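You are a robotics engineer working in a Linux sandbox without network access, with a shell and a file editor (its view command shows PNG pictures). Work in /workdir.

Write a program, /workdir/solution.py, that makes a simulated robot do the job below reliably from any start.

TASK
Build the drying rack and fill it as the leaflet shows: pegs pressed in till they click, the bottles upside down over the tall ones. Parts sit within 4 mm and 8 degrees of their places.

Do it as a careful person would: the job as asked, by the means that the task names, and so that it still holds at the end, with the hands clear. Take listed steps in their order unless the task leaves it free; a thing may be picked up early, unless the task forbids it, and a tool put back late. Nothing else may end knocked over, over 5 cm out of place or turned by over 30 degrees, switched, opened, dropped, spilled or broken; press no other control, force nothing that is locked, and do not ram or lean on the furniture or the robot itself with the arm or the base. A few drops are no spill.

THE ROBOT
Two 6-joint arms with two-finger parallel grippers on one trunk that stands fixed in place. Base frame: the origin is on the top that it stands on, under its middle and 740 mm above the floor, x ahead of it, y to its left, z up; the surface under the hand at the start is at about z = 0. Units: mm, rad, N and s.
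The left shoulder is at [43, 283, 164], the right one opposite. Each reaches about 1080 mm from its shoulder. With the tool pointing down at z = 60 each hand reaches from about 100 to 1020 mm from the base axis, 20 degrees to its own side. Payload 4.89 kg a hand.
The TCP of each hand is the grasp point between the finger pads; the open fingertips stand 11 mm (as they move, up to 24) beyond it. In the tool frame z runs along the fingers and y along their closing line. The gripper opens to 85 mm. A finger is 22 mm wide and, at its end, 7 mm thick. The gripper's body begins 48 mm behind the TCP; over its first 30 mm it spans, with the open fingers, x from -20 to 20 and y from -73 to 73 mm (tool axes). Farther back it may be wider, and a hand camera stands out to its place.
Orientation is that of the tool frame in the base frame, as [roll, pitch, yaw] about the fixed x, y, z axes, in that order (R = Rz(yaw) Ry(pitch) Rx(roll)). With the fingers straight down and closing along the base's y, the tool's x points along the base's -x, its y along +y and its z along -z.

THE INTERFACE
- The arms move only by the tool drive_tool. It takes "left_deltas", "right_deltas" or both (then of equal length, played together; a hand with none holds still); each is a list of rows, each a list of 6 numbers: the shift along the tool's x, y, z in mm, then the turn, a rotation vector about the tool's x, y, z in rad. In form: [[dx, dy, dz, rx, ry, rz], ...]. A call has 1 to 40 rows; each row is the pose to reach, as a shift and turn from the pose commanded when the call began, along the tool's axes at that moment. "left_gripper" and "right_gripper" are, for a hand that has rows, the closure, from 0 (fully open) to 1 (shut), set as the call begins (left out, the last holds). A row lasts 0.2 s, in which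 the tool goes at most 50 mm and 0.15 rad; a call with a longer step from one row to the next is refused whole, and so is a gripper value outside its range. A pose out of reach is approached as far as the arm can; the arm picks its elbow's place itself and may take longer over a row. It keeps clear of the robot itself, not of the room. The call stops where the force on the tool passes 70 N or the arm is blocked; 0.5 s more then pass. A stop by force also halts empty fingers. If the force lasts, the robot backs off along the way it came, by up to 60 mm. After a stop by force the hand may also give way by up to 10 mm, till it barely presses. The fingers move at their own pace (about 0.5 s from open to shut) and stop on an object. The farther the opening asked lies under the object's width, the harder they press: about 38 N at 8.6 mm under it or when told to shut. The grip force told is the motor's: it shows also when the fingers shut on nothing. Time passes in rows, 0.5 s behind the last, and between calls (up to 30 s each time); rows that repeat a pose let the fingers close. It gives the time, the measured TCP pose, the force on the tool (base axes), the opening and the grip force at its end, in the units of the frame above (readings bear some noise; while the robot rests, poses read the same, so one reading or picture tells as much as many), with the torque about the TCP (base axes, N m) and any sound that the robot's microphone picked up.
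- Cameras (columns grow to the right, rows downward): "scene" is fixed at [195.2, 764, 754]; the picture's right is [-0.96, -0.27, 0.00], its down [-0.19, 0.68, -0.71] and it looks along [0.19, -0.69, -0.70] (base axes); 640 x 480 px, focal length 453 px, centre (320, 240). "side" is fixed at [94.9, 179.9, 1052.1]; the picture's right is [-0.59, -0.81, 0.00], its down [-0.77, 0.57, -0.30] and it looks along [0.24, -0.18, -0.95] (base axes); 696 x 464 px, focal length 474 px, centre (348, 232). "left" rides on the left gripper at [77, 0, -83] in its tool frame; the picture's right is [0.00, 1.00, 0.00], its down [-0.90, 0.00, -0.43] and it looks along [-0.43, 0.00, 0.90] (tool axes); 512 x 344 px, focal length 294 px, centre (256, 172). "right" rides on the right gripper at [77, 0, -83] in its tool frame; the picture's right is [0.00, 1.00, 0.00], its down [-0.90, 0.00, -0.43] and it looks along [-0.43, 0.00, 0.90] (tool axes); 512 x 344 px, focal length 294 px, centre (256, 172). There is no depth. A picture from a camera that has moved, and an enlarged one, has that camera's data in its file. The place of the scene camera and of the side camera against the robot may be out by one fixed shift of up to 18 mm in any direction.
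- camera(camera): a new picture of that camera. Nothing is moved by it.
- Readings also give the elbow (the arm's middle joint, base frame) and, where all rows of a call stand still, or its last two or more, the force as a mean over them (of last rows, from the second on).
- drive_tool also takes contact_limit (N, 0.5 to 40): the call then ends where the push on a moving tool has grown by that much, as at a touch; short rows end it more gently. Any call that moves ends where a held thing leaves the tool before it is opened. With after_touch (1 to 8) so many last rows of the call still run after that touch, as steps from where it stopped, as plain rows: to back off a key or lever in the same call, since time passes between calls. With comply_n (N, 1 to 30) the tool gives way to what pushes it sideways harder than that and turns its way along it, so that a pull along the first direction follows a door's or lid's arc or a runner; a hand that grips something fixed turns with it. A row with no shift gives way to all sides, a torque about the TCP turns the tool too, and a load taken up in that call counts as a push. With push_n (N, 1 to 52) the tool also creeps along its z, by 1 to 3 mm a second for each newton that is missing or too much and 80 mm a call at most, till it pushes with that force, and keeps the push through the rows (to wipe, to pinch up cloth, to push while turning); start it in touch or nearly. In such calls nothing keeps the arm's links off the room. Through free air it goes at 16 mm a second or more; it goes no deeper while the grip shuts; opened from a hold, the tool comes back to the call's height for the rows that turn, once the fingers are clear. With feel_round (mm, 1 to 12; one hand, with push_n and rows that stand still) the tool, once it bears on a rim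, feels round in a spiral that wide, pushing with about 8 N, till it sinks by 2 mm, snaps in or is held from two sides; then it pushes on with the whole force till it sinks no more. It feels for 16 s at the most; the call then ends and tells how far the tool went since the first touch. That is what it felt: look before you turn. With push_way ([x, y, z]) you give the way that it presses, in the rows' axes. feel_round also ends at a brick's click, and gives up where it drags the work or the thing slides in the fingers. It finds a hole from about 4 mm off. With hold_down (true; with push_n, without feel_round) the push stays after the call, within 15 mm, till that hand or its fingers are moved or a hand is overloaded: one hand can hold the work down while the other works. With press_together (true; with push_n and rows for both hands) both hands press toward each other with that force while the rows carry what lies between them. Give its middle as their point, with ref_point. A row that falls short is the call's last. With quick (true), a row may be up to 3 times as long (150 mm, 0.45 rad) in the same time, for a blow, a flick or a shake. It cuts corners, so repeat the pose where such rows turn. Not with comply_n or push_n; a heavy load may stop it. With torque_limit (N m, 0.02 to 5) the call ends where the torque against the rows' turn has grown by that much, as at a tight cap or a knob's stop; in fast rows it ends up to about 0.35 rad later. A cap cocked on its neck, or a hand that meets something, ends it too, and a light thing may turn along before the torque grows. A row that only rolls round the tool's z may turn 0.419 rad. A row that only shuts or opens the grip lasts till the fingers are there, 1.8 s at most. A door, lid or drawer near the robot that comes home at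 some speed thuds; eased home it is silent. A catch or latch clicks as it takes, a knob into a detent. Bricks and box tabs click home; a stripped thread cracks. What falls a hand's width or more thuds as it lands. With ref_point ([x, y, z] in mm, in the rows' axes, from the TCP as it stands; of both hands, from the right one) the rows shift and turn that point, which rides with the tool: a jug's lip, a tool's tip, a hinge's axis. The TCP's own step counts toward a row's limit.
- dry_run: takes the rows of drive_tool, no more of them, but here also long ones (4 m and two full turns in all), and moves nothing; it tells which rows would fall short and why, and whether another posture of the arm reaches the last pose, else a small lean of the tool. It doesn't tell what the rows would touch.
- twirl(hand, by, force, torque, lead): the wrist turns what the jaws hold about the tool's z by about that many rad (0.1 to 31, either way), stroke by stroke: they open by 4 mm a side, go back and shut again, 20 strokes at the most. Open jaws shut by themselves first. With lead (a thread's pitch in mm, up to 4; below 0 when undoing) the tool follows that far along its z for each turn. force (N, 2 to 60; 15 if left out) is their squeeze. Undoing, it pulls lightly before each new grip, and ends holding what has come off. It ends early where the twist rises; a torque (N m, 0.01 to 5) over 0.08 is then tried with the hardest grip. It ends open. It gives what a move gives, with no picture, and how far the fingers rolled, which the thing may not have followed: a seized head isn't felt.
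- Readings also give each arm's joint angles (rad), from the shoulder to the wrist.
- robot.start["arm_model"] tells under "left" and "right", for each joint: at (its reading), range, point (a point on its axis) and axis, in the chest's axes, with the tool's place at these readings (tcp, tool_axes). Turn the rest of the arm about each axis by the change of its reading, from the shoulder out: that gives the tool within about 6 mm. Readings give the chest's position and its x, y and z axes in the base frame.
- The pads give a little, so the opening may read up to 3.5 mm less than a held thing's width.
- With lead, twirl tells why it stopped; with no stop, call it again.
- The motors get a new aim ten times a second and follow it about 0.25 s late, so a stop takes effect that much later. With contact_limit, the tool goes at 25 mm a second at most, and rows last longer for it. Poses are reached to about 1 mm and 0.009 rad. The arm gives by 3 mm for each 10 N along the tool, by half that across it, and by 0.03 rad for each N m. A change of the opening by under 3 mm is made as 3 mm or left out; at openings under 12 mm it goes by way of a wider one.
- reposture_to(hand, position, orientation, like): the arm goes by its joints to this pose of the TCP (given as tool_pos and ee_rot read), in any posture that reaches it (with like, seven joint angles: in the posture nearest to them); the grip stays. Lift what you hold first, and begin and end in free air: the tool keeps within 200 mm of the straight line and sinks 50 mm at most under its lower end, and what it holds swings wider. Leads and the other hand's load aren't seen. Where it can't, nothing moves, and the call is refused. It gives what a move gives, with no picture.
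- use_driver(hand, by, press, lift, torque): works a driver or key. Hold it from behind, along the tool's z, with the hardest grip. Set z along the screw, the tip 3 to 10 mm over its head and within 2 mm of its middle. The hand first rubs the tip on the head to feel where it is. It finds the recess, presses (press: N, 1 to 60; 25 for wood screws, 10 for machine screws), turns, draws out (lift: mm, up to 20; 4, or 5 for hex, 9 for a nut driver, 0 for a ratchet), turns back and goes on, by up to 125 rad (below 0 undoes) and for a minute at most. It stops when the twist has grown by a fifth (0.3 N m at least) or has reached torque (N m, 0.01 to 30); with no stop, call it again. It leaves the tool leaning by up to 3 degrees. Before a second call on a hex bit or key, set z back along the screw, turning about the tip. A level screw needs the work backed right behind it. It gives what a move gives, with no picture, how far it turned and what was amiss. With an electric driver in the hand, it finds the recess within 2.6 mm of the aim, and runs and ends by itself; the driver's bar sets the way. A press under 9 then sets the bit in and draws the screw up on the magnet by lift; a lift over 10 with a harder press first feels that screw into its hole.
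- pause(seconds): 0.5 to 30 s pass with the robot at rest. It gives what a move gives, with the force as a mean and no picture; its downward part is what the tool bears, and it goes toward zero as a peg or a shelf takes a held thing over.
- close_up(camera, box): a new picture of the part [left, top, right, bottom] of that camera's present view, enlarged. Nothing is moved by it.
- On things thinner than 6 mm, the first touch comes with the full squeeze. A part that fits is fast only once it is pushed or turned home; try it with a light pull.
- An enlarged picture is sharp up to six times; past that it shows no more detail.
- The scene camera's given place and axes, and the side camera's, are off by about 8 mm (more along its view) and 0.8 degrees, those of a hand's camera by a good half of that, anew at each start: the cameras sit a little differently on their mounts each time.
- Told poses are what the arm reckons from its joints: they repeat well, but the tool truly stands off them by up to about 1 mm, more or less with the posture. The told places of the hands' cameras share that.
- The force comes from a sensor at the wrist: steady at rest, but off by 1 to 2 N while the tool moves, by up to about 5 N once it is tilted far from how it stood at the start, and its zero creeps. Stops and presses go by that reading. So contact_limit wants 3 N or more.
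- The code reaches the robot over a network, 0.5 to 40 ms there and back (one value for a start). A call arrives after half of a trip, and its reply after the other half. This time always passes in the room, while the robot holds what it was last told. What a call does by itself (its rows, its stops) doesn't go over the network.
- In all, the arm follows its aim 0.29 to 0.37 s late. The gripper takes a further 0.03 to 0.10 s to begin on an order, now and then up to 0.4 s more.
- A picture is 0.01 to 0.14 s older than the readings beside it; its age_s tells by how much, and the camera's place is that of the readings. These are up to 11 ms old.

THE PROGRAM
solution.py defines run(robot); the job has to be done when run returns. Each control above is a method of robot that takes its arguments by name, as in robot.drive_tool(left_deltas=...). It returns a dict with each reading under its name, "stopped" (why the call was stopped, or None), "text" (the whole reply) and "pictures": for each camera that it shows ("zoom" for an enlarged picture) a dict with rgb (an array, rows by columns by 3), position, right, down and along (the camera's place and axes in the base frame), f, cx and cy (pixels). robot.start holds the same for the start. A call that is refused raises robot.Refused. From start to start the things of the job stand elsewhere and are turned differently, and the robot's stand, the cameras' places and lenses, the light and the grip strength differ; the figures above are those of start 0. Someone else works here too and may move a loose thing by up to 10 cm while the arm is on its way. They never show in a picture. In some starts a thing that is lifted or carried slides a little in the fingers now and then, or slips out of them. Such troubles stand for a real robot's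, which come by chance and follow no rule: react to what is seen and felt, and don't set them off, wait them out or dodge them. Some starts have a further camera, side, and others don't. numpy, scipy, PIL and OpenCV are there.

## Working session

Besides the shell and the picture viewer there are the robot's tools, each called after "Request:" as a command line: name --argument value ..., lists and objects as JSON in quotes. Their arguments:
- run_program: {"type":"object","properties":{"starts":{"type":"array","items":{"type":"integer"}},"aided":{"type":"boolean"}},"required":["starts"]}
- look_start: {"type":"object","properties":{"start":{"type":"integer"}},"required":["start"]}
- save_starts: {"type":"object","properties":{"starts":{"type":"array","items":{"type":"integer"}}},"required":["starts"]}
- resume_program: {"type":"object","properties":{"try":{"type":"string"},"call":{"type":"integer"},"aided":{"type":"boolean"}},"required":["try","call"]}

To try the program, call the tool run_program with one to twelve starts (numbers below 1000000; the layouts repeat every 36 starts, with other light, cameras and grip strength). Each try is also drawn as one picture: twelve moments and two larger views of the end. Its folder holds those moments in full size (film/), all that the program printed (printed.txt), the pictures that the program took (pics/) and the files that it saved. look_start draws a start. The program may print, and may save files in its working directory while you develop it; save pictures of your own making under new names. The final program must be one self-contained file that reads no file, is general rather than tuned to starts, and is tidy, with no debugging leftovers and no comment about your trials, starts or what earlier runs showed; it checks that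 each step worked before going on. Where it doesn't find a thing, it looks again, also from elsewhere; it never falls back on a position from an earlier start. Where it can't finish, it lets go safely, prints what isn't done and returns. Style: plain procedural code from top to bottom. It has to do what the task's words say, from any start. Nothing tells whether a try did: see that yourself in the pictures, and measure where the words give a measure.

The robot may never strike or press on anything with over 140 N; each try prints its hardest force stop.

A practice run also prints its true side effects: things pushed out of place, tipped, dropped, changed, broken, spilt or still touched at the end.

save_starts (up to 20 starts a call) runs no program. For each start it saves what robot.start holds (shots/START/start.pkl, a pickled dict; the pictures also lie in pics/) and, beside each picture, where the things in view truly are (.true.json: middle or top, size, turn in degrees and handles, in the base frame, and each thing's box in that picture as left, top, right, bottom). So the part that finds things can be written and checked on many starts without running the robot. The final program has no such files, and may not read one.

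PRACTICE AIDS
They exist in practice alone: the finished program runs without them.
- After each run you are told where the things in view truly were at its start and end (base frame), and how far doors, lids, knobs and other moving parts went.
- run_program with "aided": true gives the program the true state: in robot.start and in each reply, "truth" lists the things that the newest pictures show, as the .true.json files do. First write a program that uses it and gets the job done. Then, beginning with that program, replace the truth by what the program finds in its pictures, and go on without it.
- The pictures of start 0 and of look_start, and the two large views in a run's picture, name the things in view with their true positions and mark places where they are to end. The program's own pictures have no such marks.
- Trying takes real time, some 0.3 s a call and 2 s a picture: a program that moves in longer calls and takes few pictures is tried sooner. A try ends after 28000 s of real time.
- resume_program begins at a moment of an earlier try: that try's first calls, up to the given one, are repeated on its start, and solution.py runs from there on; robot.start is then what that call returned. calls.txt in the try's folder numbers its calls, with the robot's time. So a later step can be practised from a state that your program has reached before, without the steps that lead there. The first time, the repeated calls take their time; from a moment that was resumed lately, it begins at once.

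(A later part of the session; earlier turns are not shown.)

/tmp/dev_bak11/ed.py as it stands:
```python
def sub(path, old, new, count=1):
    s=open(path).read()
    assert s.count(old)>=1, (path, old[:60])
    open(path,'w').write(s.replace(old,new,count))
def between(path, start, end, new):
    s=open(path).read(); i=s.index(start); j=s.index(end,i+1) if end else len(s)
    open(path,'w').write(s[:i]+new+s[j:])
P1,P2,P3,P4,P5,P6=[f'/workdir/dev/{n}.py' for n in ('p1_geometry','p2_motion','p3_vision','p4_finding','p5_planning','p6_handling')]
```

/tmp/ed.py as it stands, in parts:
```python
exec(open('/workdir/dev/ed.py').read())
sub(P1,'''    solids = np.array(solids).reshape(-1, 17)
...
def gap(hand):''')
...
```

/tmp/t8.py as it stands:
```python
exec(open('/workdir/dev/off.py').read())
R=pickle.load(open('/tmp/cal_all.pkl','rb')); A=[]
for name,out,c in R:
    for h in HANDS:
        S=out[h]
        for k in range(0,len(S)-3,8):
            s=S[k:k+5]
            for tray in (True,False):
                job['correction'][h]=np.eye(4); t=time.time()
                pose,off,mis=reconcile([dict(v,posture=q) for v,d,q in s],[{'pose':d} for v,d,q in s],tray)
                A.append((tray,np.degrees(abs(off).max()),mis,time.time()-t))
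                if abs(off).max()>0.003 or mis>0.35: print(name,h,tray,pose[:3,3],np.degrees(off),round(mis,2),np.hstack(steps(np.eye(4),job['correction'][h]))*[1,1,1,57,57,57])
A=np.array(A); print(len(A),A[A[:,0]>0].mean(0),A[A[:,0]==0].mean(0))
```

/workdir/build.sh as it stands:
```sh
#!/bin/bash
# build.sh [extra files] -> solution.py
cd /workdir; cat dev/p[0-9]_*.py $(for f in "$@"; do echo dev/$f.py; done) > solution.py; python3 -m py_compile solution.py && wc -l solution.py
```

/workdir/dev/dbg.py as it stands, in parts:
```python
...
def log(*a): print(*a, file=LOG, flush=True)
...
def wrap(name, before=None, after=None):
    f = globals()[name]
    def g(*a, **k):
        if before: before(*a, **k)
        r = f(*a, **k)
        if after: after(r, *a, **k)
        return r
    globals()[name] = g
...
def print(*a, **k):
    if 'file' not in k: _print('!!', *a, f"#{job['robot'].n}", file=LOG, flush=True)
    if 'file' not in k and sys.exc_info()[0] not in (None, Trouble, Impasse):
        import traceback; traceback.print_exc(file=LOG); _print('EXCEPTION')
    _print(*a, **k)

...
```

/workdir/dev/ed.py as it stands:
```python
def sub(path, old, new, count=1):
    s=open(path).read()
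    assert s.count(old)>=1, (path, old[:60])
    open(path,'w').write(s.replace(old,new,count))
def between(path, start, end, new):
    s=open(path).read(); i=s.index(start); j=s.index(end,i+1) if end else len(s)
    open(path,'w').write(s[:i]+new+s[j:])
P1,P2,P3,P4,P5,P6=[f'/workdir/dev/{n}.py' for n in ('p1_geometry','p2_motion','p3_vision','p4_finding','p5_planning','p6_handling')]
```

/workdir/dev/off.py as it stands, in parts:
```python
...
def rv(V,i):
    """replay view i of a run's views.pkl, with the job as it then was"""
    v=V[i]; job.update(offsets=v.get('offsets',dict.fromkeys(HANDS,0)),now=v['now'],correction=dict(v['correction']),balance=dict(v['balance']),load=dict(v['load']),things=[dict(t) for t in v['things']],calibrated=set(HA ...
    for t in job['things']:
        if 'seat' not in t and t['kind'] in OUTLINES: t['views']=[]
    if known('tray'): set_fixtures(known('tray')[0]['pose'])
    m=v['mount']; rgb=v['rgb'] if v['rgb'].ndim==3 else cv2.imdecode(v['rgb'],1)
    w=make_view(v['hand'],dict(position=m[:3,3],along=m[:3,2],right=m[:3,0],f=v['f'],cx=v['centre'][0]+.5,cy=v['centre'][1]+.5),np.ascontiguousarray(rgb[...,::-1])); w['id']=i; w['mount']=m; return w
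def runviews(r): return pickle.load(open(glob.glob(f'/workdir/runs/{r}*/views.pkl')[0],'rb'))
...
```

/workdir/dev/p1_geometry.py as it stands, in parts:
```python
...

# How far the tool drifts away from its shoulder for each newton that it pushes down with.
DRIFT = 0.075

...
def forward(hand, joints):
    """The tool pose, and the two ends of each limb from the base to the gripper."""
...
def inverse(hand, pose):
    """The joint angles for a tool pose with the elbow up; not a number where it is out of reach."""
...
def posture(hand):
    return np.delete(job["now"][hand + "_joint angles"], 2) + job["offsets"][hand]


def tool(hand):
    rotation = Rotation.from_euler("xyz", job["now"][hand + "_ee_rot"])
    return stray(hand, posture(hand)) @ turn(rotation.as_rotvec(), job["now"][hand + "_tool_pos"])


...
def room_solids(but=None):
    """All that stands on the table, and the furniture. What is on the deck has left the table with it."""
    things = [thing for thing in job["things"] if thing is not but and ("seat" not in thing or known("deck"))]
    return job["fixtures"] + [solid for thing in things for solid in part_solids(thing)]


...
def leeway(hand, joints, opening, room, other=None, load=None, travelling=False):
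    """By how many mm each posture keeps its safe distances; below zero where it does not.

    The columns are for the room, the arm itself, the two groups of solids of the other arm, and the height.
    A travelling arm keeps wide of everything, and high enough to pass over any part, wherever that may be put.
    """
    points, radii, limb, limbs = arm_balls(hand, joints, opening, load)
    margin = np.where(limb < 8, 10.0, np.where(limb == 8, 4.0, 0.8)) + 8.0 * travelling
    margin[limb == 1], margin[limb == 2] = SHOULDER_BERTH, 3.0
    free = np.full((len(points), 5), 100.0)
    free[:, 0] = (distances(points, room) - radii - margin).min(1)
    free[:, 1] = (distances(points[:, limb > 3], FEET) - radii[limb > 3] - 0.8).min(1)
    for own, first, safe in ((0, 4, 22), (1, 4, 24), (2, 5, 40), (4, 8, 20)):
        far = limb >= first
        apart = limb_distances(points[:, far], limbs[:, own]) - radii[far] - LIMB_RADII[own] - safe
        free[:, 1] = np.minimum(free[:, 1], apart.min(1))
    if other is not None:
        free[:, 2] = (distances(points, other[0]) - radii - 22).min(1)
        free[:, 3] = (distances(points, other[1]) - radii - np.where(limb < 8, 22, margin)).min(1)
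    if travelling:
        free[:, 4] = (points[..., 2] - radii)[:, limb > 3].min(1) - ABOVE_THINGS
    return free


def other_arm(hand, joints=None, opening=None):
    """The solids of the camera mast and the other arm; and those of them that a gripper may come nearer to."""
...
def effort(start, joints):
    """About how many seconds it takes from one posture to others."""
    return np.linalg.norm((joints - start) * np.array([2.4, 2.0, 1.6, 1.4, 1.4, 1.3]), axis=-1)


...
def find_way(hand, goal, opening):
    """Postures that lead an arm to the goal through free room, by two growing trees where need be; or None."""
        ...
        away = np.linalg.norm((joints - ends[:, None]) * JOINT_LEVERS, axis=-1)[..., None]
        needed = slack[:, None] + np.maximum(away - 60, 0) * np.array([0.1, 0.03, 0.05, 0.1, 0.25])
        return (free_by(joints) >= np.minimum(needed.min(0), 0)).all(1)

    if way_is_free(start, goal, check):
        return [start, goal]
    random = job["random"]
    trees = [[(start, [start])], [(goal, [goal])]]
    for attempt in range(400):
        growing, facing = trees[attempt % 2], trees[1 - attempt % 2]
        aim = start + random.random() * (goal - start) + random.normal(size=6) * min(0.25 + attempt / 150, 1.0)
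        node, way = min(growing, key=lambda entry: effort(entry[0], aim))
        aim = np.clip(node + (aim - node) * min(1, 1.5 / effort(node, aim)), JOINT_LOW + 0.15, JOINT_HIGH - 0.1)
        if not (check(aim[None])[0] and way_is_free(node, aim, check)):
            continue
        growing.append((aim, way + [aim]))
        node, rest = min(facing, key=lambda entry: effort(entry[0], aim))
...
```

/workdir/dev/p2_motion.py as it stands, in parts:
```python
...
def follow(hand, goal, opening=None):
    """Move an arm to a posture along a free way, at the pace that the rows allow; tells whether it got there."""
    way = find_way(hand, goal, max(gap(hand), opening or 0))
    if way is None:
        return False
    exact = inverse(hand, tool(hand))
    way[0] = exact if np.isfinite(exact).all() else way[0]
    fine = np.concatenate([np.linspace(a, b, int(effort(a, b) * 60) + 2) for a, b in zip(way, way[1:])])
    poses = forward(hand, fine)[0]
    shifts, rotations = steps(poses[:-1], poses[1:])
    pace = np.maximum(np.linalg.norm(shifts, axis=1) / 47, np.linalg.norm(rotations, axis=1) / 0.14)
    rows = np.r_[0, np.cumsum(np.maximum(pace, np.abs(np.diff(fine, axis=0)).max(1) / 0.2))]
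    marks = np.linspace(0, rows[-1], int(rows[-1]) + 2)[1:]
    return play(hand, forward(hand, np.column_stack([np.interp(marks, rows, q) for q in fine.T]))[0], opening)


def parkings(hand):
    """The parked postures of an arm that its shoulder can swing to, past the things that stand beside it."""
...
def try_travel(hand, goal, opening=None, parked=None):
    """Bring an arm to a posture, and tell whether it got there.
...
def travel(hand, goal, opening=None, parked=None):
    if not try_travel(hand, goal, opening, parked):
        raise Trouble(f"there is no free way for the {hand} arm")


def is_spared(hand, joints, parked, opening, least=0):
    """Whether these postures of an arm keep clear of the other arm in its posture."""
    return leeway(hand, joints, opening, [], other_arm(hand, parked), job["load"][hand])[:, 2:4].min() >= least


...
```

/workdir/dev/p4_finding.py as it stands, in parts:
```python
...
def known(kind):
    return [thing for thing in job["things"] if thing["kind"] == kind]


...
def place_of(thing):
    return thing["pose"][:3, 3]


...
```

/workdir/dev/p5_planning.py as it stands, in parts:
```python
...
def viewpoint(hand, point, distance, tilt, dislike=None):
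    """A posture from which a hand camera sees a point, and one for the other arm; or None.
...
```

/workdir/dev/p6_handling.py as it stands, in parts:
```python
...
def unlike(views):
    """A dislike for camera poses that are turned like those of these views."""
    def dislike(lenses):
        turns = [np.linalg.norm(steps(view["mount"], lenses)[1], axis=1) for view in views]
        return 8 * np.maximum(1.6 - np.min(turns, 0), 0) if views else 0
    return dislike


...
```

```bash
cd /workdir && cat > /tmp/e.py <<'EOF'
exec(open('/workdir/dev/ed.py').read())
sub(P2, '''    for own, first, safe in ((0, 4, 22)''', '''    free[:, 1] = np.minimum(free[:, 1], np.linalg.norm(limbs[:, 6, 1, :2] - limbs[:, 0, 0, :2], axis=1) - LEAST_REACH)
    for own, first, safe in ((0, 4, 22)''')
sub(P2, '''    way[0] = exact if np.isfinite(exact).all() else way[0]''', '''    way[0] = exact if effort(way[0], exact) < 0.1 else way[0]''')
sub(P1, '''
# How far the tool drifts''', '''
# Nearer to the axis of its shoulder than this, the wrist could lead the arm over into another posture.
LEAST_REACH = 155.0

# How far the tool drifts''')
EOF
python3 /tmp/e.py; cat dev/t8.py; cat > /tmp/a.py <<'EOF'
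exec(open('/workdir/dev/off.py').read())
def ahead(q):
    q=np.asarray(q); return UPPER_ARM*np.sin(q[...,1])+FOREARM*np.sin(q[...,1]+q[...,2])+WRIST*np.cos(q[...,1]+q[...,2]-q[...,3])
V=runviews('040_start28')
vs=[rv(V,25),rv(V,26)]
print(effort(posture('right'),inverse('right',tool('right'))),effort(posture('left'),inverse('left',tool('left'))))
goal,parked=viewpoint('right',place_of(known('deck')[0]),250,30,unlike(vs))
print(posture('right'),goal,parked)
w=np.linspace(posture('right'),goal,12); print(leeway('right',w,85.,room_solids(),other_arm('right'),travelling=True))
for s in range(6):
    job['random']=np.random.default_rng(s); t=time.time(); way=find_way('right',goal,85.)
    print(s,round(time.time()-t,1),way and [round(float(effort(a,b)),1) for a,b in zip(way,way[1:])], way and forward('right',np.array(way))[0][:,:3,3].round().tolist())
EOF
python3 /tmp/a.py
```

```text
exec(open('/workdir/dev/off.py').read())
from truth import truth
SIGN=int(sys.argv[2]) if len(sys.argv)>2 else 1
def world(s,stage):
    reset(); job['now']={}
    for h in HANDS:
        T=forward(h,PARKED[0])[0]; job['now'].update({h+'_tool_pos':T[:3,3],h+'_ee_rot':Rotation.from_matrix(T[:3,:3]).as_euler('xyz'),h+'_joint angles':np.insert(PARKED[0],2,0),h+'_finger_gap':85.})
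    T=truth(s); seal=max([t['centre'] for t in T if 'seal' in t['name']],key=lambda c:c[1]); tp=frame([seal[0]+5,seal[1]+180,0])
    tray={'kind':'tray','pose':tp}; set_fixtures(tp); leaf={'kind':'leaflet','pose':tp@frame(LEAFLET_MIDDLE,LEAFLET_FACING)}
    job['things']=[tray,leaf,{'kind':'deck','pose':shifted(tp,23.6*Z)}]
    for t in T:
        kind=next((k for k in ('holder','bottle','collar','seal','brush','green peg','yellow peg') if k in t['name']),None)
        if kind is None: continue
        lying=t['tilt']>45; y=np.radians(t['yaw'])
        ax=np.array([-np.sin(y),np.cos(y),0])*SIGN if lying else (-Z if kind=='bottle' else Z)
        job['things'].append({'kind':kind,'pose':frame(np.array(t['centre'])+(0.5*Z if lying else 0),ax),'views':[]})
    return tp
def tgt(kind,deck,i):
    xy={'green peg':GREEN_SOCKETS,'yellow peg':YELLOW_SOCKETS,'holder':[HOLDER_SEAT],'collar':YELLOW_SOCKETS[:2],'seal':YELLOW_SOCKETS[2:],'bottle':GREEN_SOCKETS,'brush':[HOLDER_SEAT]}[kind][i]
    return deck@frame(list(xy)+[LENGTH[kind]/2+(3 if kind=='brush' else 0)])
if __name__=='__main__':
  print(forward('right',PARKED[0])[0][:3,3],{k:len(grips(k)[0]) for k in OUTLINES})
  for s in eval(sys.argv[1]):
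    world(s,0); deck=known('deck')[0]['pose']; out=[]
    for kind in ('green peg','yellow peg','holder','collar','seal','bottle','brush'):
        for i,t in enumerate(known(kind)):
            t0=time.time(); w=plan(t,tgt(kind,deck,i)); dt=time.time()-t0
            if w is None: out.append(f'{kind[:3]} NONE {place_of(t)}')
            else:
                lean=angle(w['pose'][:3,2],-Z); m=w.get('meeting')
                out.append(f"{kind[:3]} {w['hand'][0]}{w['use'][0]}{lean:.0f}"+(f"/{angle(m['grip'][:3,2],-Z):.0f}" if m else '')+('t' if w['opening']<WIDTH[kind]+6 else '')+('' if np.allclose(w['parked'],PARKED[0]) else 'P')+(f' {dt:.1f}s' if dt>1.5 else ''))
            forget(t); job['things'].append({'kind':kind,'pose':tgt(kind,deck,i)})
    print(s,'; '.join(out),flush=True)
import resource; print('MB',resource.getrusage(0).ru_maxrss/1e3)
0.0029294366912659513 0.001353721797940225
[ 0.44  0.17  1.84  1.69  1.29 -0.8 ] [ 1.24  0.11  2.55  3.17  2.27 -2.6 ] [0.95 0.1  1.87 1.98 1.75 1.48]
[[  85.    111.78   15.78   26.03   -4.2 ]
 [  79.39  102.54  -23.3    12.57  -21.49]
 [  56.07   94.77  -61.25  -14.81  -34.92]
 [  39.08   88.86  -92.6   -49.87  -44.37]
 [  29.43   85.09 -120.93  -78.71  -51.18]
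 [  24.64   83.56 -100.1   -75.17  -60.32]
 [  23.72   81.42  -71.36  -59.33  -64.8 ]
 [  30.25   73.94  -43.29  -55.53  -63.6 ]
 [  39.77   66.39  -13.89  -29.09  -56.88]
 [  52.48   55.27   -1.53  -24.74  -47.77]
 [  64.59   45.32   -5.46  -22.4   -40.49]
 [  82.87   36.61    2.16    8.09  -31.2 ]]
0 1.0 [2.1, 3.1, 2.2, 1.5] [[379.0, -48.0, 162.0], [483.0, -183.0, 427.0], [139.0, -378.0, 663.0], [108.0, -123.0, 254.0], [214.0, -41.0, 130.0]]
1 0.6 [2.5, 5.1, 2.5, 2.1] [[379.0, -48.0, 162.0], [248.0, -140.0, 691.0], [-39.0, -231.0, 522.0], [96.0, -133.0, 270.0], [214.0, -41.0, 130.0]]
2 1.4 None None
3 0.8 [3.9, 2.4, 3.4, 1.9] [[379.0, -48.0, 162.0], [360.0, -381.0, 377.0], [82.0, -175.0, 506.0], [31.0, -108.0, 235.0], [214.0, -41.0, 130.0]]
4 1.0 [1.3, 2.2, 2.3, 3.4, 1.1] [[379.0, -48.0, 162.0], [568.0, -42.0, 517.0], [186.0, -136.0, 612.0], [-169.0, -179.0, 585.0], [175.0, -144.0, 202.0], [214.0, -41.0, 130.0]]
5 1.4 [1.8, 1.5, 4.0, 1.6, 1.5] [[379.0, -48.0, 162.0], [612.0, 88.0, 376.0], [362.0, 260.0, 779.0], [-21.0, -126.0, 456.0], [67.0, -92.0, 235.0], [214.0, -41.0, 130.0]]Traceback (most recent call last):
  File "/tmp/e.py", line 2, in <module>
    sub(P2, '''    for own, first, safe in ((0, 4, 22)''', '''    free[:, 1] = np.minimum(free[:, 1], np.linalg.norm(limbs[:, 6, 1, :2] - limbs[:, 0, 0, :2], axis=1) - LEAST_REACH)
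    ~~~^^^^^^^^^^^^^^^^^^^^^^^^^^^^^^^^^^^^^^^^^^^^^^^^^^^^^^^^^^^^^^^^^^^^^^^^^^^^^^^^^^^^^^^^^^^^^^^^^^^^^^^^^^^^^^^^^^^^^^^^^^^^^^^^^^^^^^^^^^^^^^^^^^^^^^^^^^^^^^^^^^^^^^^^^^^^^
        for own, first, safe in ((0, 4, 22)''')
        ^^^^^^^^^^^^^^^^^^^^^^^^^^^^^^^^^^^^^^^
  File "<string>", line 3, in sub
AssertionError: ('/workdir/dev/p2_motion.py', '    for own, first, safe in ((0, 4, 22)')
```

```bash
cd /workdir && grep -n "^def leeway\|^def find_way\|^def follow\|^def try_travel" dev/p*.py; grep -n "travel(" dev/p*.py | cut -c1-170; sed -n 300,332p <(cat dev/p1_geometry.py dev/p2_motion.py); sed -n 330,360p dev/p6_handling.py
```

```text
dev/p1_geometry.py:429:def leeway(hand, joints, opening, room, other=None, load=None, travelling=False):
dev/p1_geometry.py:475:def find_way(hand, goal, opening):
dev/p2_motion.py:48:def follow(hand, goal, opening=None):
dev/p2_motion.py:73:def try_travel(hand, goal, opening=None, parked=None):
dev/p4_finding.py:301:def follow_board(view):
dev/p6_handling.py:412:def follow_deck():
dev/p2_motion.py:73:def try_travel(hand, goal, opening=None, parked=None):
dev/p2_motion.py:90:def travel(hand, goal, opening=None, parked=None):
dev/p2_motion.py:91:    if not try_travel(hand, goal, opening, parked):
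dev/p5_planning.py:39:    return found is not None and try_travel(hand, found[0], FULL_GAP, found[1])
dev/p6_handling.py:316:    travel(hand, way["joints"][-1], way["opening"], way["parked"])
dev/p6_handling.py:353:    travel(giver, meeting["giver"], None, aside(giver, meeting["giver"], gap(giver)))
dev/p6_handling.py:354:    travel(taker, meeting["taker"], meeting["opening"])
dev/p6_handling.py:392:    travel(hand, way["joints"][-1], None, way["parked"])
dev/p6_handling.py:493:            travel(hand, way[0][-1], None, way[1])
dev/p6_handling.py:570:    travel(hand, way["joints"][-1], None, way["parked"])
dev/p6_handling.py:686:        travel(hand, PARKED[0])

def cylinder(start, end, radius, skin=0.0):
    start, end = np.asarray(start, float), np.asarray(end, float)
    axes = frame(start, end - start)[:3, :3]
    return np.r_[(start + end) / 2, axes.T.ravel(), radius, radius, np.linalg.norm(end - start) / 2, 1, skin]


CAMERA = frame((77, 0, -83), (-0.4302, 0, 0.9028), Y)
DRAWN_BACK = turn(np.zeros((4, 3)), np.outer([0, -20, -45, -70], Z))
MAST = [cylinder((0, 0, 97), (-170, 0, 870), 0, 20), cylinder((-170, 0, 800), (-170, 0, 930), 0, 70)]
MAST_FOOT = [cylinder((0, 0, 0), (0, 0, 70), 48, 6), box(np.eye(4), ((-105, 68), (-20, 20), (75, 105)), 6)]
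FEET = MAST_FOOT + [cylinder((SHOULDER[0], y, low), (SHOULDER[0], y, high), radius, 10)
                    for y in (SHOULDER[1], -SHOULDER[1]) for low, high, radius in ((0, 100, 73), (39, 85, 95))]


def distances(points, solids):
    """The signed distance from each point to the nearest of the solids."""
    solids = np.array(solids).reshape(-1, 17)
    if points.size > 30000:
        return np.concatenate([distances(some, solids) for some in np.array_split(points, points.size // 15000)])
    low, high = points.reshape(-1, 3).min(0, initial=np.inf), points.reshape(-1, 3).max(0, initial=-np.inf)
    reach = (np.abs(solids[:, 3:12].reshape(-1, 3, 3)) * solids[:, 12:15, None]).sum(1) + solids[:, 16:] + FAR
    solids = solids[((solids[:, :3] + reach > low) & (solids[:, :3] - reach < high)).all(1)].astype(np.float32)
    if not len(solids):
        return np.full(points.shape[:-1], FAR)
    points = points.astype(np.float32)
    a, b, c = [np.abs(points @ solids[:, i:i + 3].T - (solids[:, :3] * solids[:, i:i + 3]).sum(1)) for i in (3, 6, 9)]
    is_round = solids[:, 15] > 0
    a = np.where(is_round, np.sqrt(a * a + b * b), a) - solids[:, 12]
    b = np.where(is_round, np.float32(-1e3), b - solids[:, 13])
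    c = c - solids[:, 14]
    outside = np.sqrt(np.maximum(a, 0) ** 2 + np.maximum(b, 0) ** 2 + np.maximum(c, 0) ** 2)
    return (outside + np.minimum(np.maximum(np.maximum(a, b), c), 0) - solids[:, 16]).min(-1)
        pose = carried_over(way["pose"], planned, thing)
    if kind in TIGHT[1:]:
        thing.update(right_way_round(thing, views))
    if not agrees(planned, thing, 4, 8):
        way["blame"] = 0.4
        raise Trouble(f"the {kind} lies otherwise than it seemed")
    path = lead_in(pose, way["rise"])
    align(hand, path[halfway])
    creep(hand, path[halfway - 1::-1])
    if not close_on(hand, pose, kind, way["grip"]):
        set_gap(hand, way["opening"])
        creep(hand, lead_in(tool(hand), way["rise"])[1:-1], 15)
        lose(thing, "was missed by the fingers")
    way["blame"] = 0.5
    forget(thing)
    note_grip(hand, thing)
    move(hand, lead_in(tool(hand), way["rise"])[1:])
    check_hold(hand)


def hand_over(giver, meeting):
    """Pass a part to the other hand."""
    taker, kind = OTHER[giver], job["load"][giver]["kind"]
    travel(giver, meeting["giver"], None, aside(giver, meeting["giver"], gap(giver)))
    travel(taker, meeting["taker"], meeting["opening"])
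    check_hold(giver)
    expected = held(giver)
    found = find_in_hand(giver, [look_at(giver, expected), look_at(taker, expected)])
    if found is None or not agrees(expected, found, 4, 5):
        check_grip(giver, closely=True)
        raise Trouble(f"the {kind} was not clearly seen in the {giver} hand")
```

```bash
cd /workdir && cat > /tmp/e.py <<'EOF'
exec(open('/workdir/dev/ed.py').read())
sub(P1, '''    for own, first, safe in ((0, 4, 22)''', '''    free[:, 1] = np.minimum(free[:, 1], np.linalg.norm(limbs[:, 6, 1, :2] - limbs[:, 0, 0, :2], axis=1) - LEAST_REACH)
    for own, first, safe in ((0, 4, 22)''')
sub(P2, '''    way[0] = exact if np.isfinite(exact).all() else way[0]''', '''    way[0] = exact if effort(way[0], exact) < 0.1 else way[0]''')
sub(P1, '''
# How far the tool drifts''', '''
# Nearer to the axis of its shoulder than this, the wrist could lead the arm over into another posture.
LEAST_REACH = 155.0

# How far the tool drifts''')
sub(P1, 'def find_way(hand, goal, opening):', 'def find_way(hand, goal, opening, patience):')
sub(P1, 'for attempt in range(400):', 'for attempt in range(patience):')
sub(P2, 'def follow(hand, goal, opening=None):', 'def follow(hand, goal, opening=None, patience=400):')
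sub(P2, 'max(gap(hand), opening or 0))', 'max(gap(hand), opening or 0), patience)')
between(P2, 'def try_travel(', 'def travel(', '''def try_travel(hand, goal, opening=None, parked=None):
    """Bring an arm to a posture, and tell whether it got there.

    The other arm is first brought to its own, and parked if there is no ready way round it.
    """
    other = OTHER[hand]
    parked = posture(other) if parked is None else parked
    retreats = list(parkings(other)) if job["load"][other] is None else []
    is_out = retreats and min(effort(parked, retreats)) > 0.1
    for parked, patience in [(parked, 25 if is_out else 400)] + [(retreat, 400) for retreat in retreats]:
        if is_spared(hand, goal, parked, opening or gap(hand), -3):
            ready = (effort(posture(other), parked) < 0.1
                     or is_spared(other, parked, posture(hand), gap(other), -3) and follow(other, parked)
                     or follow(hand, PARKED[0]) and follow(other, parked))
            if ready and follow(hand, goal, opening, patience):
                return True
    return False


''')
EOF
python3 /tmp/e.py && cat >> dev/dbg.py <<'EOF'
def _way(way, hand, goal, opening, patience):
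    if way is None: log(f'   no way {hand} patience {patience}')
    elif len(way) > 2:
        P = forward(hand, np.array(way))[0][:, :3, 3]
        log(f"   detour {hand} n{len(way)} effort {sum(effort(a, b) for a, b in zip(way, way[1:])):.1f}/{effort(way[0], way[-1]):.1f} top {P[:, 2].max():.0f} back {P[:, 0].min():.0f} patience {patience} load {job['load'][hand] and job['load'][hand]['kind']}")
wrap('find_way', after=_way)
EOF
grep -n -B12 -A8 "missed by" runs/040_start107/log.txt | cut -c1-170; (timeout 560 python3 dev/t8.py "range(0,12)" > /tmp/o1.txt & timeout 560 python3 dev/t8.py "range(12,24)" > /tmp/o2.txt & timeout 560 python3 dev/t8.py "range(24,36)" > /tmp/o3.txt; wait); cat /tmp/o[123].txt | grep -c . ; cat /tmp/o[123].txt | grep "NONE\| [lr]l[0-9]" | cut -c1-330
```

```text
161-take ['yellow peg', (-42, -27)] #401 t520
162-  plan yellow peg [212.4  298.57  12.5 ] z[0.57 0.82 0.  ] m0.63: right lay aside lean 25 pitch 115 grip [19.03  0.   15.32] open 21.0
163-  plan yellow peg [255.66 358.51  12.5 ] z[ 0.84 -0.55 -0.  ] m0.92: left hand over lean 25 pitch 65 grip [-13.59   0.    18.86] open 17.5
164-  scan v67 left {'yellow peg': 2, 'holder': 1, 'collar': 2, 'seal': 2, 'bottle': 3, 'brush': 1}
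165-  plan yellow peg [212.27 298.37  12.5 ] z[ 0.58  0.82 -0.  ] m0.71: right lay aside lean 25 pitch 115 grip [19.03  0.   15.32] open 21.0
166-  plan yellow peg [255.55 358.33  12.5 ] z[ 0.84 -0.55 -0.  ] m0.88: left hand over lean 25 pitch 65 grip [-13.59   0.    18.86] open 17.5
167-  scan v68 left {'yellow peg': 2, 'holder': 1, 'collar': 2, 'seal': 2, 'bottle': 3, 'brush': 1}
168-   fit take yellow peg v[69] [255.8  358.08  12.33] d[ 0.18 -0.1   0.21] 0.5deg m0.92 s1.00 
169-   fit take yellow peg v[67, 69] [255.68 358.15  12.09] d[ 0.06 -0.03 -0.02] 0.3deg m0.93 s1.00 
170-   fit take yellow peg v[70] [255.28 358.09  12.2 ] d[-0.4  -0.06  0.1 ] 0.4deg m0.95 s1.00 
171-   fit take yellow peg v[67, 69, 70] [255.53 358.1   12.24] d[-0.16 -0.05  0.15] 0.2deg m0.91 s1.00 
172-   close left False err [-0.66 -0.21  0.26] gap 0.0 grip 29.5 F [0.0, 0.2, 0.3]
173:!! Trouble: the yellow peg was missed by the fingers. #422
174-survey [] #422 t552
175-  scan v71 left {'yellow peg': 2, 'holder': 1, 'collar': 2, 'seal': 2, 'bottle': 3, 'brush': 1}
176-take ['yellow peg', (-42, -27)] #427 t555
177-  plan yellow peg [212.02 298.02  12.5 ] z[0.58 0.82 0.  ] m0.71: right lay aside lean 25 pitch 115 grip [19.03  0.   15.32] open 21.0
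178-  plan yellow peg [321.01 304.83  12.5 ] z[ 0.79 -0.61 -0.  ] m0.87: left hand over lean 0 pitch 90 grip [-6.    0.   19.19] open 21.0
179-  scan v72 left {'yellow peg': 2, 'holder': 1, 'collar': 2, 'seal': 2, 'bottle': 3, 'brush': 1}
180-  plan yellow peg [212.03 298.03  12.5 ] z[0.58 0.82 0.  ] m0.71: right lay aside lean 25 pitch 115 grip [19.03  0.   15.32] open 21.0
181-  plan yellow peg [320.5  304.95  12.5 ] z[ 0.79 -0.61 -0.  ] m0.88: left hand over lean 0 pitch 90 grip [-6.    0.   19.19] open 21.0
42
0 gre rp0 5.1s; gre rp0 3.8s; gre rp0 2.5s; yel rh25P 5.0s; yel ll35; yel lh35 2.5s; hol lp0P 4.1s; col lp15; col lp0; sea rp0; sea rp0; bot rh0 3.8s; bot rh0 3.0s; bot rh0 2.1s; bru rp0
2 gre rp0 4.8s; gre rp0 4.3s; gre rp0 3.4s; yel lh45 5.4s; yel lh35; yel ll25; hol rp15 3.8s; col rp0; col lp0; sea rp0; sea rp0; bot lh0 3.7s; bot rh12 3.7s; bot rh0 1.9s; bru rp0
3 gre rp0 4.7s; gre rp0 5.4s; gre lp0P 4.5s; yel rh12P 2.8s; yel rh0tP; yel ll12; hol rp15 5.9s; col rp0; col rp15P 1.8s; sea rp0; sea rp0; bot rh0 4.3s; bot rh0 3.6s; bot rh19 2.9s; bru rp0
6 gre rp0 5.3s; gre rp0 6.0s; gre rp0 3.6s; yel rl35P; yel ll45 7.9s; yel rl15P; hol lp0P 4.1s; col rp0; col lp0 1.6s; sea rp0; sea rp0; bot lh0 3.0s; bot rh0 3.0s; bot rh0; bru rp0
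9 gre rp0 4.6s; gre rp0 4.2s; gre rp0 2.9s; yel rl25P 4.1s; yel NONE [203.  361.   12.5]; yel lh12; hol lh0P 3.3s; col rp0 1.5s; col lp0 1.7s; sea rp0; sea rp0; bot lh0 3.6s; bot rh0 3.1s; bot rh15 1.7s; bru rp0
10 gre rp15 6.0s; gre rp15 5.6s; gre rp15 5.7s; yel ll0; yel lh0; yel rh0P; hol rp15 4.7s; col rp0P 1.6s; col lp0; sea rp0; sea rp0; bot rh0 3.5s; bot rh0 1.6s; bot rh0 2.2s; bru rp0
12 gre rp0 5.3s; gre rp0 4.9s; gre rp0 2.5s; yel ll45 4.8s; yel lh12; yel NONE [195.  353.   12.5]; hol lp0P 3.7s; col rp0P 1.7s; col rp0; sea rp0; sea rp0; bot lh0 3.5s; bot rh0 3.2s; bot rh0 2.2s; bru rp0
13 gre rp0 5.0s; gre rp0 5.0s; gre rp0 2.7s; yel ll25; yel rh25P 3.5s; yel lh12; hol lp0P 40.8s; col rp0; col rp0P 1.9s; sea rp0; sea rp0; bot lh0 3.4s; bot rh0 2.5s; bot rh0; bru rp0
17 gre rp0 5.0s; gre rp0 5.2s; gre rp0 2.9s; yel ll25; yel rh13P 5.5s; yel rh12P; hol lp0P 3.0s; col lp15; col rp0P; sea rp0; sea rp0; bot rh0 2.7s; bot rh0 2.6s; bot rh0; bru rp0
18 gre rp0 4.7s; gre rp0 4.3s; gre rp0 3.1s; yel rl15P 3.4s; yel lh0; yel rh15P 1.7s; hol lp0P 3.0s; col rp0P; col lp0; sea rp0; sea rp0; bot lh0 3.3s; bot rh0 2.1s; bot rh0; bru rp0
19 gre rp0 4.9s; gre rp0 4.9s; gre lp0P 4.6s; yel lh12; yel lh0; yel rh12; hol rp30 25.8s; col rp0P; col lp30 18.9s; sea rp0; sea NONE [ 315. -275.   17.]; bot rh0 3.3s; bot rh0 5.2s; bot rh0 4.4s; bru rp0
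21 gre rp0 5.4s; gre rp0 4.7s; gre lp0P 3.5s; yel lh12; yel rh0P 1.9s; yel rl25P; yel lh25; col rp0; col lp0 1.6s; sea rp0; sea rp0; bot rh0 3.7s; bot rh0 4.0s; bot rh0; bru rp0
24 gre rp0 5.3s; gre rp0 5.4s; gre lp0P 3.3s; yel rh12P 2.0s; yel ll0; yel rh0P; hol lh0P 3.5s; col rp0; col lp0 1.5s; sea rp0; sea rp0; bot rh0 3.2s; bot rh0 1.5s; bot rh0 2.5s; bru rp0
26 gre rp0 5.1s; gre rp0 5.6s; gre rp0 2.6s; yel lh25; yel lh12; yel rl12P; hol rp0 5.6s; col lp15; col lp0 1.5s; sea rp0; sea rp0; bot lh0 3.3s; bot rh32 3.2s; bot rh0 3.0s; bru rp0
27 gre rp0 5.0s; gre rp15 5.5s; gre rp15 5.4s; yel rh12P; yel rl15P 2.3s; yel rh5P 5.7s; hol lp15P 51.0s; col rp0P 2.2s; col lp0 1.8s; sea rp0; sea lp0; bot lh0 3.2s; bot rh12 4.8s; bot rh0; bru rp0
30 gre rp0 4.3s; gre rp0 3.9s; gre lp0P 3.2s; yel rh0P; yel rl0P; yel rh0P; hol rp0 5.6s; col rp0; col lp0; sea rp0; sea rp0; bot lh0 3.0s; bot rh0 2.0s; bot rh0; bru rp0
32 gre rp0 4.4s; gre rp0 4.0s; gre rp0 2.9s; yel lh12; yel rl0P; yel lh12; hol lp0P 3.9s; col rp15P 8.2s; col lp0 1.6s; sea rp0; sea rp0; bot rh0 5.3s; bot rh0 2.8s; bot rh0; bru rp0
33 gre rp0 5.3s; gre rp0 4.9s; gre rp0 2.7s; yel lh45 3.1s; yel ll45; yel ll40t 10.5s; hol rp0 6.0s; col lp15; col rp0P 1.6s; sea rp0; sea rp0; bot lh0 3.4s; bot rh0 2.1s; bot rh0; bru rp0
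34 gre rp0 5.2s; gre rp0 4.8s; gre rp0 2.8s; yel lh12; yel rh0P; yel ll12; hol lp0P 2.7s; col rp15P 6.7s; col rp0; sea rp0; sea rp0; bot lh0 3.2s; bot rh0 2.2s; bot rh0 2.5s; bru rp0
```

```bash
cd /workdir && sed 's/^from truth import truth/from truth import truth\nLEAST_REACH=0/' dev/t8.py > /tmp/t8b.py && (for s in 9 12 19; do timeout 500 python3 /tmp/t8b.py "[$s]" | sed -n 2p | cut -c1-260 & done; wait); ./build.sh dbg e7; rm -rf /tmp/dev_bak12; cp -r dev /tmp/dev_bak12
```

```text
9 gre rp0 4.3s; gre rp0 4.5s; gre rp0 2.5s; yel rl25P 3.9s; yel NONE [203.  361.   12.5]; yel lh12; hol lh0P 3.1s; col rp0 1.8s; col lp0 1.5s; sea rp0; sea rp0; bot lh0 3.6s; bot rh0 3.2s; bot rh15 1.9s; bru rp0
12 gre rp0 5.2s; gre rp0 4.8s; gre rp0 2.6s; yel ll45 4.2s; yel lh12; yel NONE [195.  353.   12.5]; hol lp0P 3.8s; col rp0P 1.6s; col rp0; sea rp0; sea rp0; bot lh0 3.6s; bot rh0 2.9s; bot rh0 1.7s; bru rp0
19 gre rp0 5.4s; gre rp0 5.8s; gre lp0P 5.5s; yel lh12; yel lh0; yel rh12 2.3s; hol rp30 22.9s; col rp0P; col lp30 10.0s; sea rp0; sea NONE [ 315. -275.   17.]; bot rh0 1.8s; bot rh0 2.6s; bot rh0 2.2s; bru rp0
2327 solution.py
```

Request:
run_program --starts '[28,81,84,85,99,106]'

```text
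start 28: the program ran to its end; ended at 1200 s after 894 calls; force stops 0; side effects: none; picture: runs/042_start28/film.png
truly, at the start (base frame, mm): white peg deck middle [410.0, 250.0, 24.0], turned -90.0 degrees; small blue bottle middle [404.0, -193.0, 62.0], turned 139.0 degrees; small blue bottle middle [358.0, -414.0, 62.0], turned 88.0 degrees; small blue bottle middle [319.0, -488.0, 21.0], turned 1.0 degrees; black collar middle [177.0, 232.0, 12.0], turned 176.0 degrees; orange seal middle [315.0, -200.0, 17.0], turned -90.0 degrees; black collar middle [198.0, 86.0, 15.0], turned -72.0 degrees; orange seal middle [315.0, -275.0, 17.0], turned -90.0 degrees; teal brush holder middle [280.0, -343.0, 37.0], turned 152.0 degrees; pink neck brush middle [382.0, -355.0, 70.0], turned -90.0 degrees; tall green peg middle [230.0, -190.0, 51.0], turned -90.0 degrees; tall green peg middle [230.0, -245.0, 51.0], turned -90.0 degrees; tall green peg middle [230.0, -300.0, 51.0], turned -90.0 degrees; short yellow peg middle [260.0, 292.0, 12.0], turned -90.0 degrees; short yellow peg middle [200.0, 369.0, 12.0], turned -135.0 degrees; short yellow peg middle [270.0, 361.0, 12.0], turned -147.0 degrees
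truly, at the end (base frame, mm): white peg deck middle [321.0, -22.0, 36.0], turned -90.0 degrees; small blue bottle middle [362.0, 62.0, 79.0], turned -35.0 degrees; small blue bottle middle [361.0, 4.0, 79.0], turned -117.0 degrees; small blue bottle middle [362.0, -54.0, 79.0], turned -13.0 degrees; black collar middle [279.0, 4.0, 32.0], turned -151.0 degrees; orange seal middle [279.0, -49.0, 26.0], turned -63.0 degrees; black collar middle [279.0, 60.0, 32.0], turned -72.0 degrees; orange seal middle [279.0, -104.0, 26.0], turned 0.0 degrees; teal brush holder middle [361.0, -107.0, 54.0], turned 136.0 degrees; pink neck brush middle [362.0, -108.0, 91.0], turned -30.0 degrees; tall green peg middle [361.0, 62.0, 67.0], turned -75.0 degrees; tall green peg middle [361.0, 4.0, 67.0], turned -60.0 degrees; tall green peg middle [361.0, -54.0, 67.0], turned -60.0 degrees; short yellow peg middle [279.0, 4.0, 49.0], turned 94.0 degrees; short yellow peg middle [279.0, -103.0, 48.0], turned -53.0 degrees; short yellow peg middle [279.0, -49.0, 48.0], turned 139.0 degrees
The rack is built and filled.

start 81: the program ran to its end; ended at 1325 s after 988 calls; force stops 0; side effects: none; picture: runs/042_start81/film.png
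truly, at the start (base frame, mm): white peg deck middle [410.0, 350.0, 24.0], turned -90.0 degrees; small blue bottle middle [472.0, 2.0, 62.0], turned -102.0 degrees; small blue bottle middle [438.0, -299.0, 62.0], turned 101.0 degrees; small blue bottle middle [249.0, -395.0, 21.0], turned -4.0 degrees; black collar middle [257.0, 375.0, 15.0], turned 86.0 degrees; orange seal middle [315.0, -100.0, 17.0], turned -90.0 degrees; black collar middle [201.0, 175.0, 15.0], turned 4.0 degrees; orange seal middle [315.0, -175.0, 17.0], turned -90.0 degrees; teal brush holder middle [146.0, -271.0, 16.0], turned -97.0 degrees; pink neck brush middle [382.0, -255.0, 70.0], turned -90.0 degrees; tall green peg middle [230.0, -90.0, 51.0], turned -90.0 degrees; tall green peg middle [230.0, -145.0, 51.0], turned -90.0 degrees; tall green peg middle [230.0, -200.0, 51.0], turned -90.0 degrees; short yellow peg middle [167.0, 382.0, 6.0], turned -102.0 degrees; short yellow peg middle [203.0, 361.0, 12.0], turned -62.0 degrees; short yellow peg middle [278.0, 452.0, 12.0], turned -63.0 degrees
truly, at the end (base frame, mm): white peg deck middle [318.0, 79.0, 36.0], turned -90.0 degrees; small blue bottle middle [359.0, 163.0, 79.0], turned -123.0 degrees; small blue bottle middle [359.0, 106.0, 79.0], turned 47.0 degrees; small blue bottle middle [359.0, 47.0, 79.0], turned 43.0 degrees; black collar middle [276.0, 106.0, 32.0], turned 85.0 degrees; orange seal middle [276.0, 53.0, 26.0], turned -75.0 degrees; black collar middle [277.0, 162.0, 32.0], turned -42.0 degrees; orange seal middle [275.0, -1.0, 26.0], turned -70.0 degrees; teal brush holder middle [358.0, -6.0, 54.0], turned -146.0 degrees; pink neck brush middle [358.0, -5.0, 91.0], turned -45.0 degrees; tall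 green peg middle [358.0, 164.0, 67.0], turned -75.0 degrees; tall green peg middle [358.0, 105.0, 67.0], turned -75.0 degrees; tall green peg middle [358.0, 47.0, 67.0], turned -75.0 degrees; short yellow peg middle [276.0, -2.0, 48.0], turned -115.0 degrees; short yellow peg middle [276.0, 53.0, 48.0], turned -169.0 degrees; short yellow peg middle [276.0, 106.0, 48.0], turned 101.0 degrees
Trouble: the yellow peg lies otherwise than it seemed.
Trouble: the collar lies otherwise than it seemed.
Trouble: the right arm was stopped: stopped in row 5 (right hand): the held thing left the tool; the commanded pose is now the measured one.
Trouble: the seal has slipped out of the right hand.
The rack is built and filled.

start 84: the program ran to its end; ended at 1604 s after 1233 calls; force stops 0; side effects: none; picture: runs/042_start84/film.png
truly, at the start (base frame, mm): white peg deck middle [410.0, 350.0, 24.0], turned -90.0 degrees; small blue bottle middle [470.0, 101.0, 62.0], turned 175.0 degrees; small blue bottle middle [437.0, -174.0, 62.0], turned -135.0 degrees; small blue bottle middle [468.0, -301.0, 62.0], turned 173.0 degrees; black collar middle [298.0, 346.0, 15.0], turned -96.0 degrees; orange seal middle [315.0, -100.0, 17.0], turned -90.0 degrees; black collar middle [275.0, 276.0, 15.0], turned 100.0 degrees; orange seal middle [315.0, -175.0, 17.0], turned -90.0 degrees; teal brush holder middle [255.0, -275.0, 37.0], turned -104.0 degrees; pink neck brush middle [382.0, -255.0, 70.0], turned -90.0 degrees; tall green peg middle [230.0, -90.0, 51.0], turned -90.0 degrees; tall green peg middle [230.0, -145.0, 51.0], turned -90.0 degrees; tall green peg middle [230.0, -200.0, 51.0], turned -90.0 degrees; short yellow peg middle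 [163.0, 388.0, 6.0], turned -3.0 degrees; short yellow peg middle [263.0, 464.0, 12.0], turned -51.0 degrees; short yellow peg middle [195.0, 353.0, 12.0], turned 130.0 degrees
truly, at the end (base frame, mm): white peg deck middle [322.0, 80.0, 36.0], turned -90.0 degrees; small blue bottle middle [363.0, 165.0, 79.0], turned -26.0 degrees; small blue bottle middle [361.0, 106.0, 79.0], turned -54.0 degrees; small blue bottle middle [363.0, 47.0, 79.0], turned -25.0 degrees; black collar middle [280.0, 107.0, 32.0], turned -111.0 degrees; orange seal middle [280.0, 52.0, 26.0], turned -75.0 degrees; black collar middle [280.0, 161.0, 32.0], turned 99.0 degrees; orange seal middle [280.0, -2.0, 26.0], turned -63.0 degrees; teal brush holder middle [362.0, -5.0, 54.0], turned -73.0 degrees; pink neck brush middle [363.0, -5.0, 91.0], turned -45.0 degrees; tall green peg middle [362.0, 164.0, 67.0], turned -87.0 degrees; tall green peg middle [362.0, 106.0, 67.0], turned -75.0 degrees; tall green peg middle [362.0, 48.0, 67.0], turned -75.0 degrees; short yellow peg middle [281.0, 53.0, 48.0], turned 84.0 degrees; short yellow peg middle [280.0, 161.0, 48.0], turned -134.0 degrees; short yellow peg middle [281.0, -1.0, 48.0], turned 65.0 degrees
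Trouble: the left arm was stopped: stopped in row 17 (left hand): the held thing left the tool; the commanded pose is now the measured one.
Trouble: the yellow peg has slipped out of the left hand.
Trouble: the yellow peg lies otherwise than it seemed.
Trouble: the right arm was stopped: stopped in row 5 (right hand): the held thing left the tool; the commanded pose is now the measured one.
Trouble: the seal has slipped out of the right hand.
The rack is built and filled.

start 85: the program ran to its end; ended at 1299 s after 953 calls; force stops 0; side effects: none; picture: runs/042_start85/film.png
truly, at the start (base frame, mm): white peg deck middle [410.0, 350.0, 24.0], turned -90.0 degrees; small blue bottle middle [460.0, 22.0, 62.0], turned 88.0 degrees; small blue bottle middle [438.0, -162.0, 62.0], turned 163.0 degrees; small blue bottle middle [575.0, -262.0, 21.0], turned -88.0 degrees; black collar middle [291.0, 343.0, 15.0], turned 75.0 degrees; orange seal middle [315.0, -100.0, 17.0], turned -90.0 degrees; black collar middle [208.0, 222.0, 15.0], turned -96.0 degrees; orange seal middle [315.0, -175.0, 17.0], turned -90.0 degrees; teal brush holder middle [105.0, -284.0, 31.0], turned 141.0 degrees; pink neck brush middle [382.0, -255.0, 70.0], turned -90.0 degrees; tall green peg middle [230.0, -90.0, 51.0], turned -90.0 degrees; tall green peg middle [230.0, -145.0, 51.0], turned -90.0 degrees; tall green peg middle [230.0, -200.0, 51.0], turned -90.0 degrees; short yellow peg middle [253.0, 428.0, 12.0], turned -40.0 degrees; short yellow peg middle [161.0, 371.0, 6.0], turned 57.0 degrees; short yellow peg middle [281.0, 408.0, 12.0], turned 96.0 degrees
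truly, at the end (base frame, mm): white peg deck middle [321.0, 80.0, 36.0], turned -90.0 degrees; small blue bottle middle [360.0, 166.0, 79.0], turned 52.0 degrees; small blue bottle middle [360.0, 104.0, 79.0], turned 4.0 degrees; small blue bottle middle [362.0, 48.0, 79.0], turned -178.0 degrees; black collar middle [279.0, 107.0, 32.0], turned 59.0 degrees; orange seal middle [278.0, 53.0, 26.0], turned -74.0 degrees; black collar middle [278.0, 161.0, 32.0], turned -111.0 degrees; orange seal middle [279.0, 0.0, 26.0], turned -63.0 degrees; teal brush holder middle [361.0, -5.0, 54.0], turned 175.0 degrees; pink neck brush middle [360.0, -5.0, 91.0], turned -45.0 degrees; tall green peg middle [361.0, 164.0, 67.0], turned -75.0 degrees; tall green peg middle [361.0, 106.0, 67.0], turned -75.0 degrees; tall green peg middle [361.0, 48.0, 67.0], turned -75.0 degrees; short yellow peg middle [279.0, 53.0, 48.0], turned 78.0 degrees; short yellow peg middle [279.0, -1.0, 48.0], turned -106.0 degrees; short yellow peg middle [279.0, 107.0, 48.0], turned 131.0 degrees
Trouble: the yellow peg is no longer where it was.
The rack is built and filled.

start 99: the program ran to its end; ended at 1281 s after 918 calls; force stops 0; side effects: none; picture: runs/042_start99/film.png
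truly, at the start (base frame, mm): white peg deck middle [360.0, 250.0, 24.0], turned -90.0 degrees; small blue bottle middle [436.0, 61.0, 62.0], turned -109.0 degrees; small blue bottle middle [306.0, -481.0, 21.0], turned 170.0 degrees; small blue bottle middle [512.0, -389.0, 21.0], turned -83.0 degrees; black collar middle [126.0, 228.0, 12.0], turned 162.0 degrees; orange seal middle [265.0, -200.0, 17.0], turned -90.0 degrees; black collar middle [162.0, 82.0, 15.0], turned -89.0 degrees; orange seal middle [265.0, -275.0, 17.0], turned -90.0 degrees; teal brush holder middle [192.0, -366.0, 37.0], turned 60.0 degrees; pink neck brush middle [332.0, -355.0, 70.0], turned -90.0 degrees; tall green peg middle [180.0, -190.0, 51.0], turned -90.0 degrees; tall green peg middle [180.0, -245.0, 51.0], turned -90.0 degrees; tall green peg middle [180.0, -300.0, 51.0], turned -90.0 degrees; short yellow peg middle [224.0, 367.0, 12.0], turned -175.0 degrees; short yellow peg middle [131.0, 283.0, 10.0], turned 122.0 degrees; short yellow peg middle [147.0, 321.0, 12.0], turned 36.0 degrees
truly, at the end (base frame, mm): white peg deck middle [271.0, -18.0, 36.0], turned -90.0 degrees; small blue bottle middle [312.0, 67.0, 79.0], turned -131.0 degrees; small blue bottle middle [311.0, -48.0, 79.0], turned -31.0 degrees; small blue bottle middle [312.0, 9.0, 79.0], turned -120.0 degrees; black collar middle [229.0, 9.0, 32.0], turned 118.0 degrees; orange seal middle [229.0, -45.0, 26.0], turned -63.0 degrees; black collar middle [228.0, 63.0, 32.0], turned -46.0 degrees; orange seal middle [230.0, -100.0, 26.0], turned -93.0 degrees; teal brush holder middle [311.0, -102.0, 54.0], turned 65.0 degrees; pink neck brush middle [311.0, -102.0, 91.0], turned -31.0 degrees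; tall green peg middle [311.0, 66.0, 67.0], turned -76.0 degrees; tall green peg middle [311.0, 8.0, 67.0], turned -105.0 degrees; tall green peg middle [311.0, -50.0, 67.0], turned -75.0 degrees; short yellow peg middle [229.0, -45.0, 48.0], turned -57.0 degrees; short yellow peg middle [229.0, -99.0, 48.0], turned -32.0 degrees; short yellow peg middle [229.0, 9.0, 48.0], turned 41.0 degrees
The rack is built and filled.

start 106: the program ran to its end; ended at 1255 s after 952 calls; force stops 0; side effects: none; picture: runs/042_start106/film.png
truly, at the start (base frame, mm): white peg deck middle [410.0, 350.0, 24.0], turned -90.0 degrees; small blue bottle middle [452.0, 8.0, 62.0], turned -120.0 degrees; small blue bottle middle [502.0, -250.0, 62.0], turned 41.0 degrees; small blue bottle middle [376.0, -170.0, 62.0], turned 86.0 degrees; black collar middle [191.0, 387.0, 14.0], turned -32.0 degrees; orange seal middle [315.0, -100.0, 17.0], turned -90.0 degrees; black collar middle [287.0, 310.0, 15.0], turned -90.0 degrees; orange seal middle [315.0, -175.0, 17.0], turned -90.0 degrees; teal brush holder middle [52.0, -211.0, 31.0], turned -173.0 degrees; pink neck brush middle [382.0, -255.0, 70.0], turned -90.0 degrees; tall green peg middle [230.0, -90.0, 51.0], turned -90.0 degrees; tall green peg middle [230.0, -145.0, 51.0], turned -90.0 degrees; tall green peg middle [230.0, -200.0, 51.0], turned -90.0 degrees; short yellow peg middle [243.0, 397.0, 12.0], turned 100.0 degrees; short yellow peg middle [294.0, 352.0, 12.0], turned -158.0 degrees; short yellow peg middle [251.0, 443.0, 12.0], turned -74.0 degrees
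truly, at the end (base frame, mm): white peg deck middle [320.0, 82.0, 36.0], turned -90.0 degrees; small blue bottle middle [361.0, 166.0, 79.0], turned -164.0 degrees; small blue bottle middle [362.0, 50.0, 79.0], turned 126.0 degrees; small blue bottle middle [361.0, 109.0, 79.0], turned 78.0 degrees; black collar middle [279.0, 109.0, 32.0], turned -95.0 degrees; orange seal middle [279.0, 54.0, 26.0], turned -79.0 degrees; black collar middle [279.0, 162.0, 32.0], turned -103.0 degrees; orange seal middle [279.0, 0.0, 26.0], turned -106.0 degrees; teal brush holder middle [361.0, -2.0, 54.0], turned -128.0 degrees; pink neck brush middle [361.0, -4.0, 91.0], turned -45.0 degrees; tall green peg middle [360.0, 166.0, 67.0], turned -76.0 degrees; short yellow peg middle [279.0, 1.0, 48.0], turned -73.0 degrees; short yellow peg middle [278.0, 109.0, 48.0], turned 70.0 degrees; short yellow peg middle [279.0, 55.0, 49.0], turned -109.0 degrees; short yellow peg middle [278.0, 163.0, 48.0], turned -53.0 degrees
Trouble: the seal has slipped out of the right hand.
The rack is built and filled.
```

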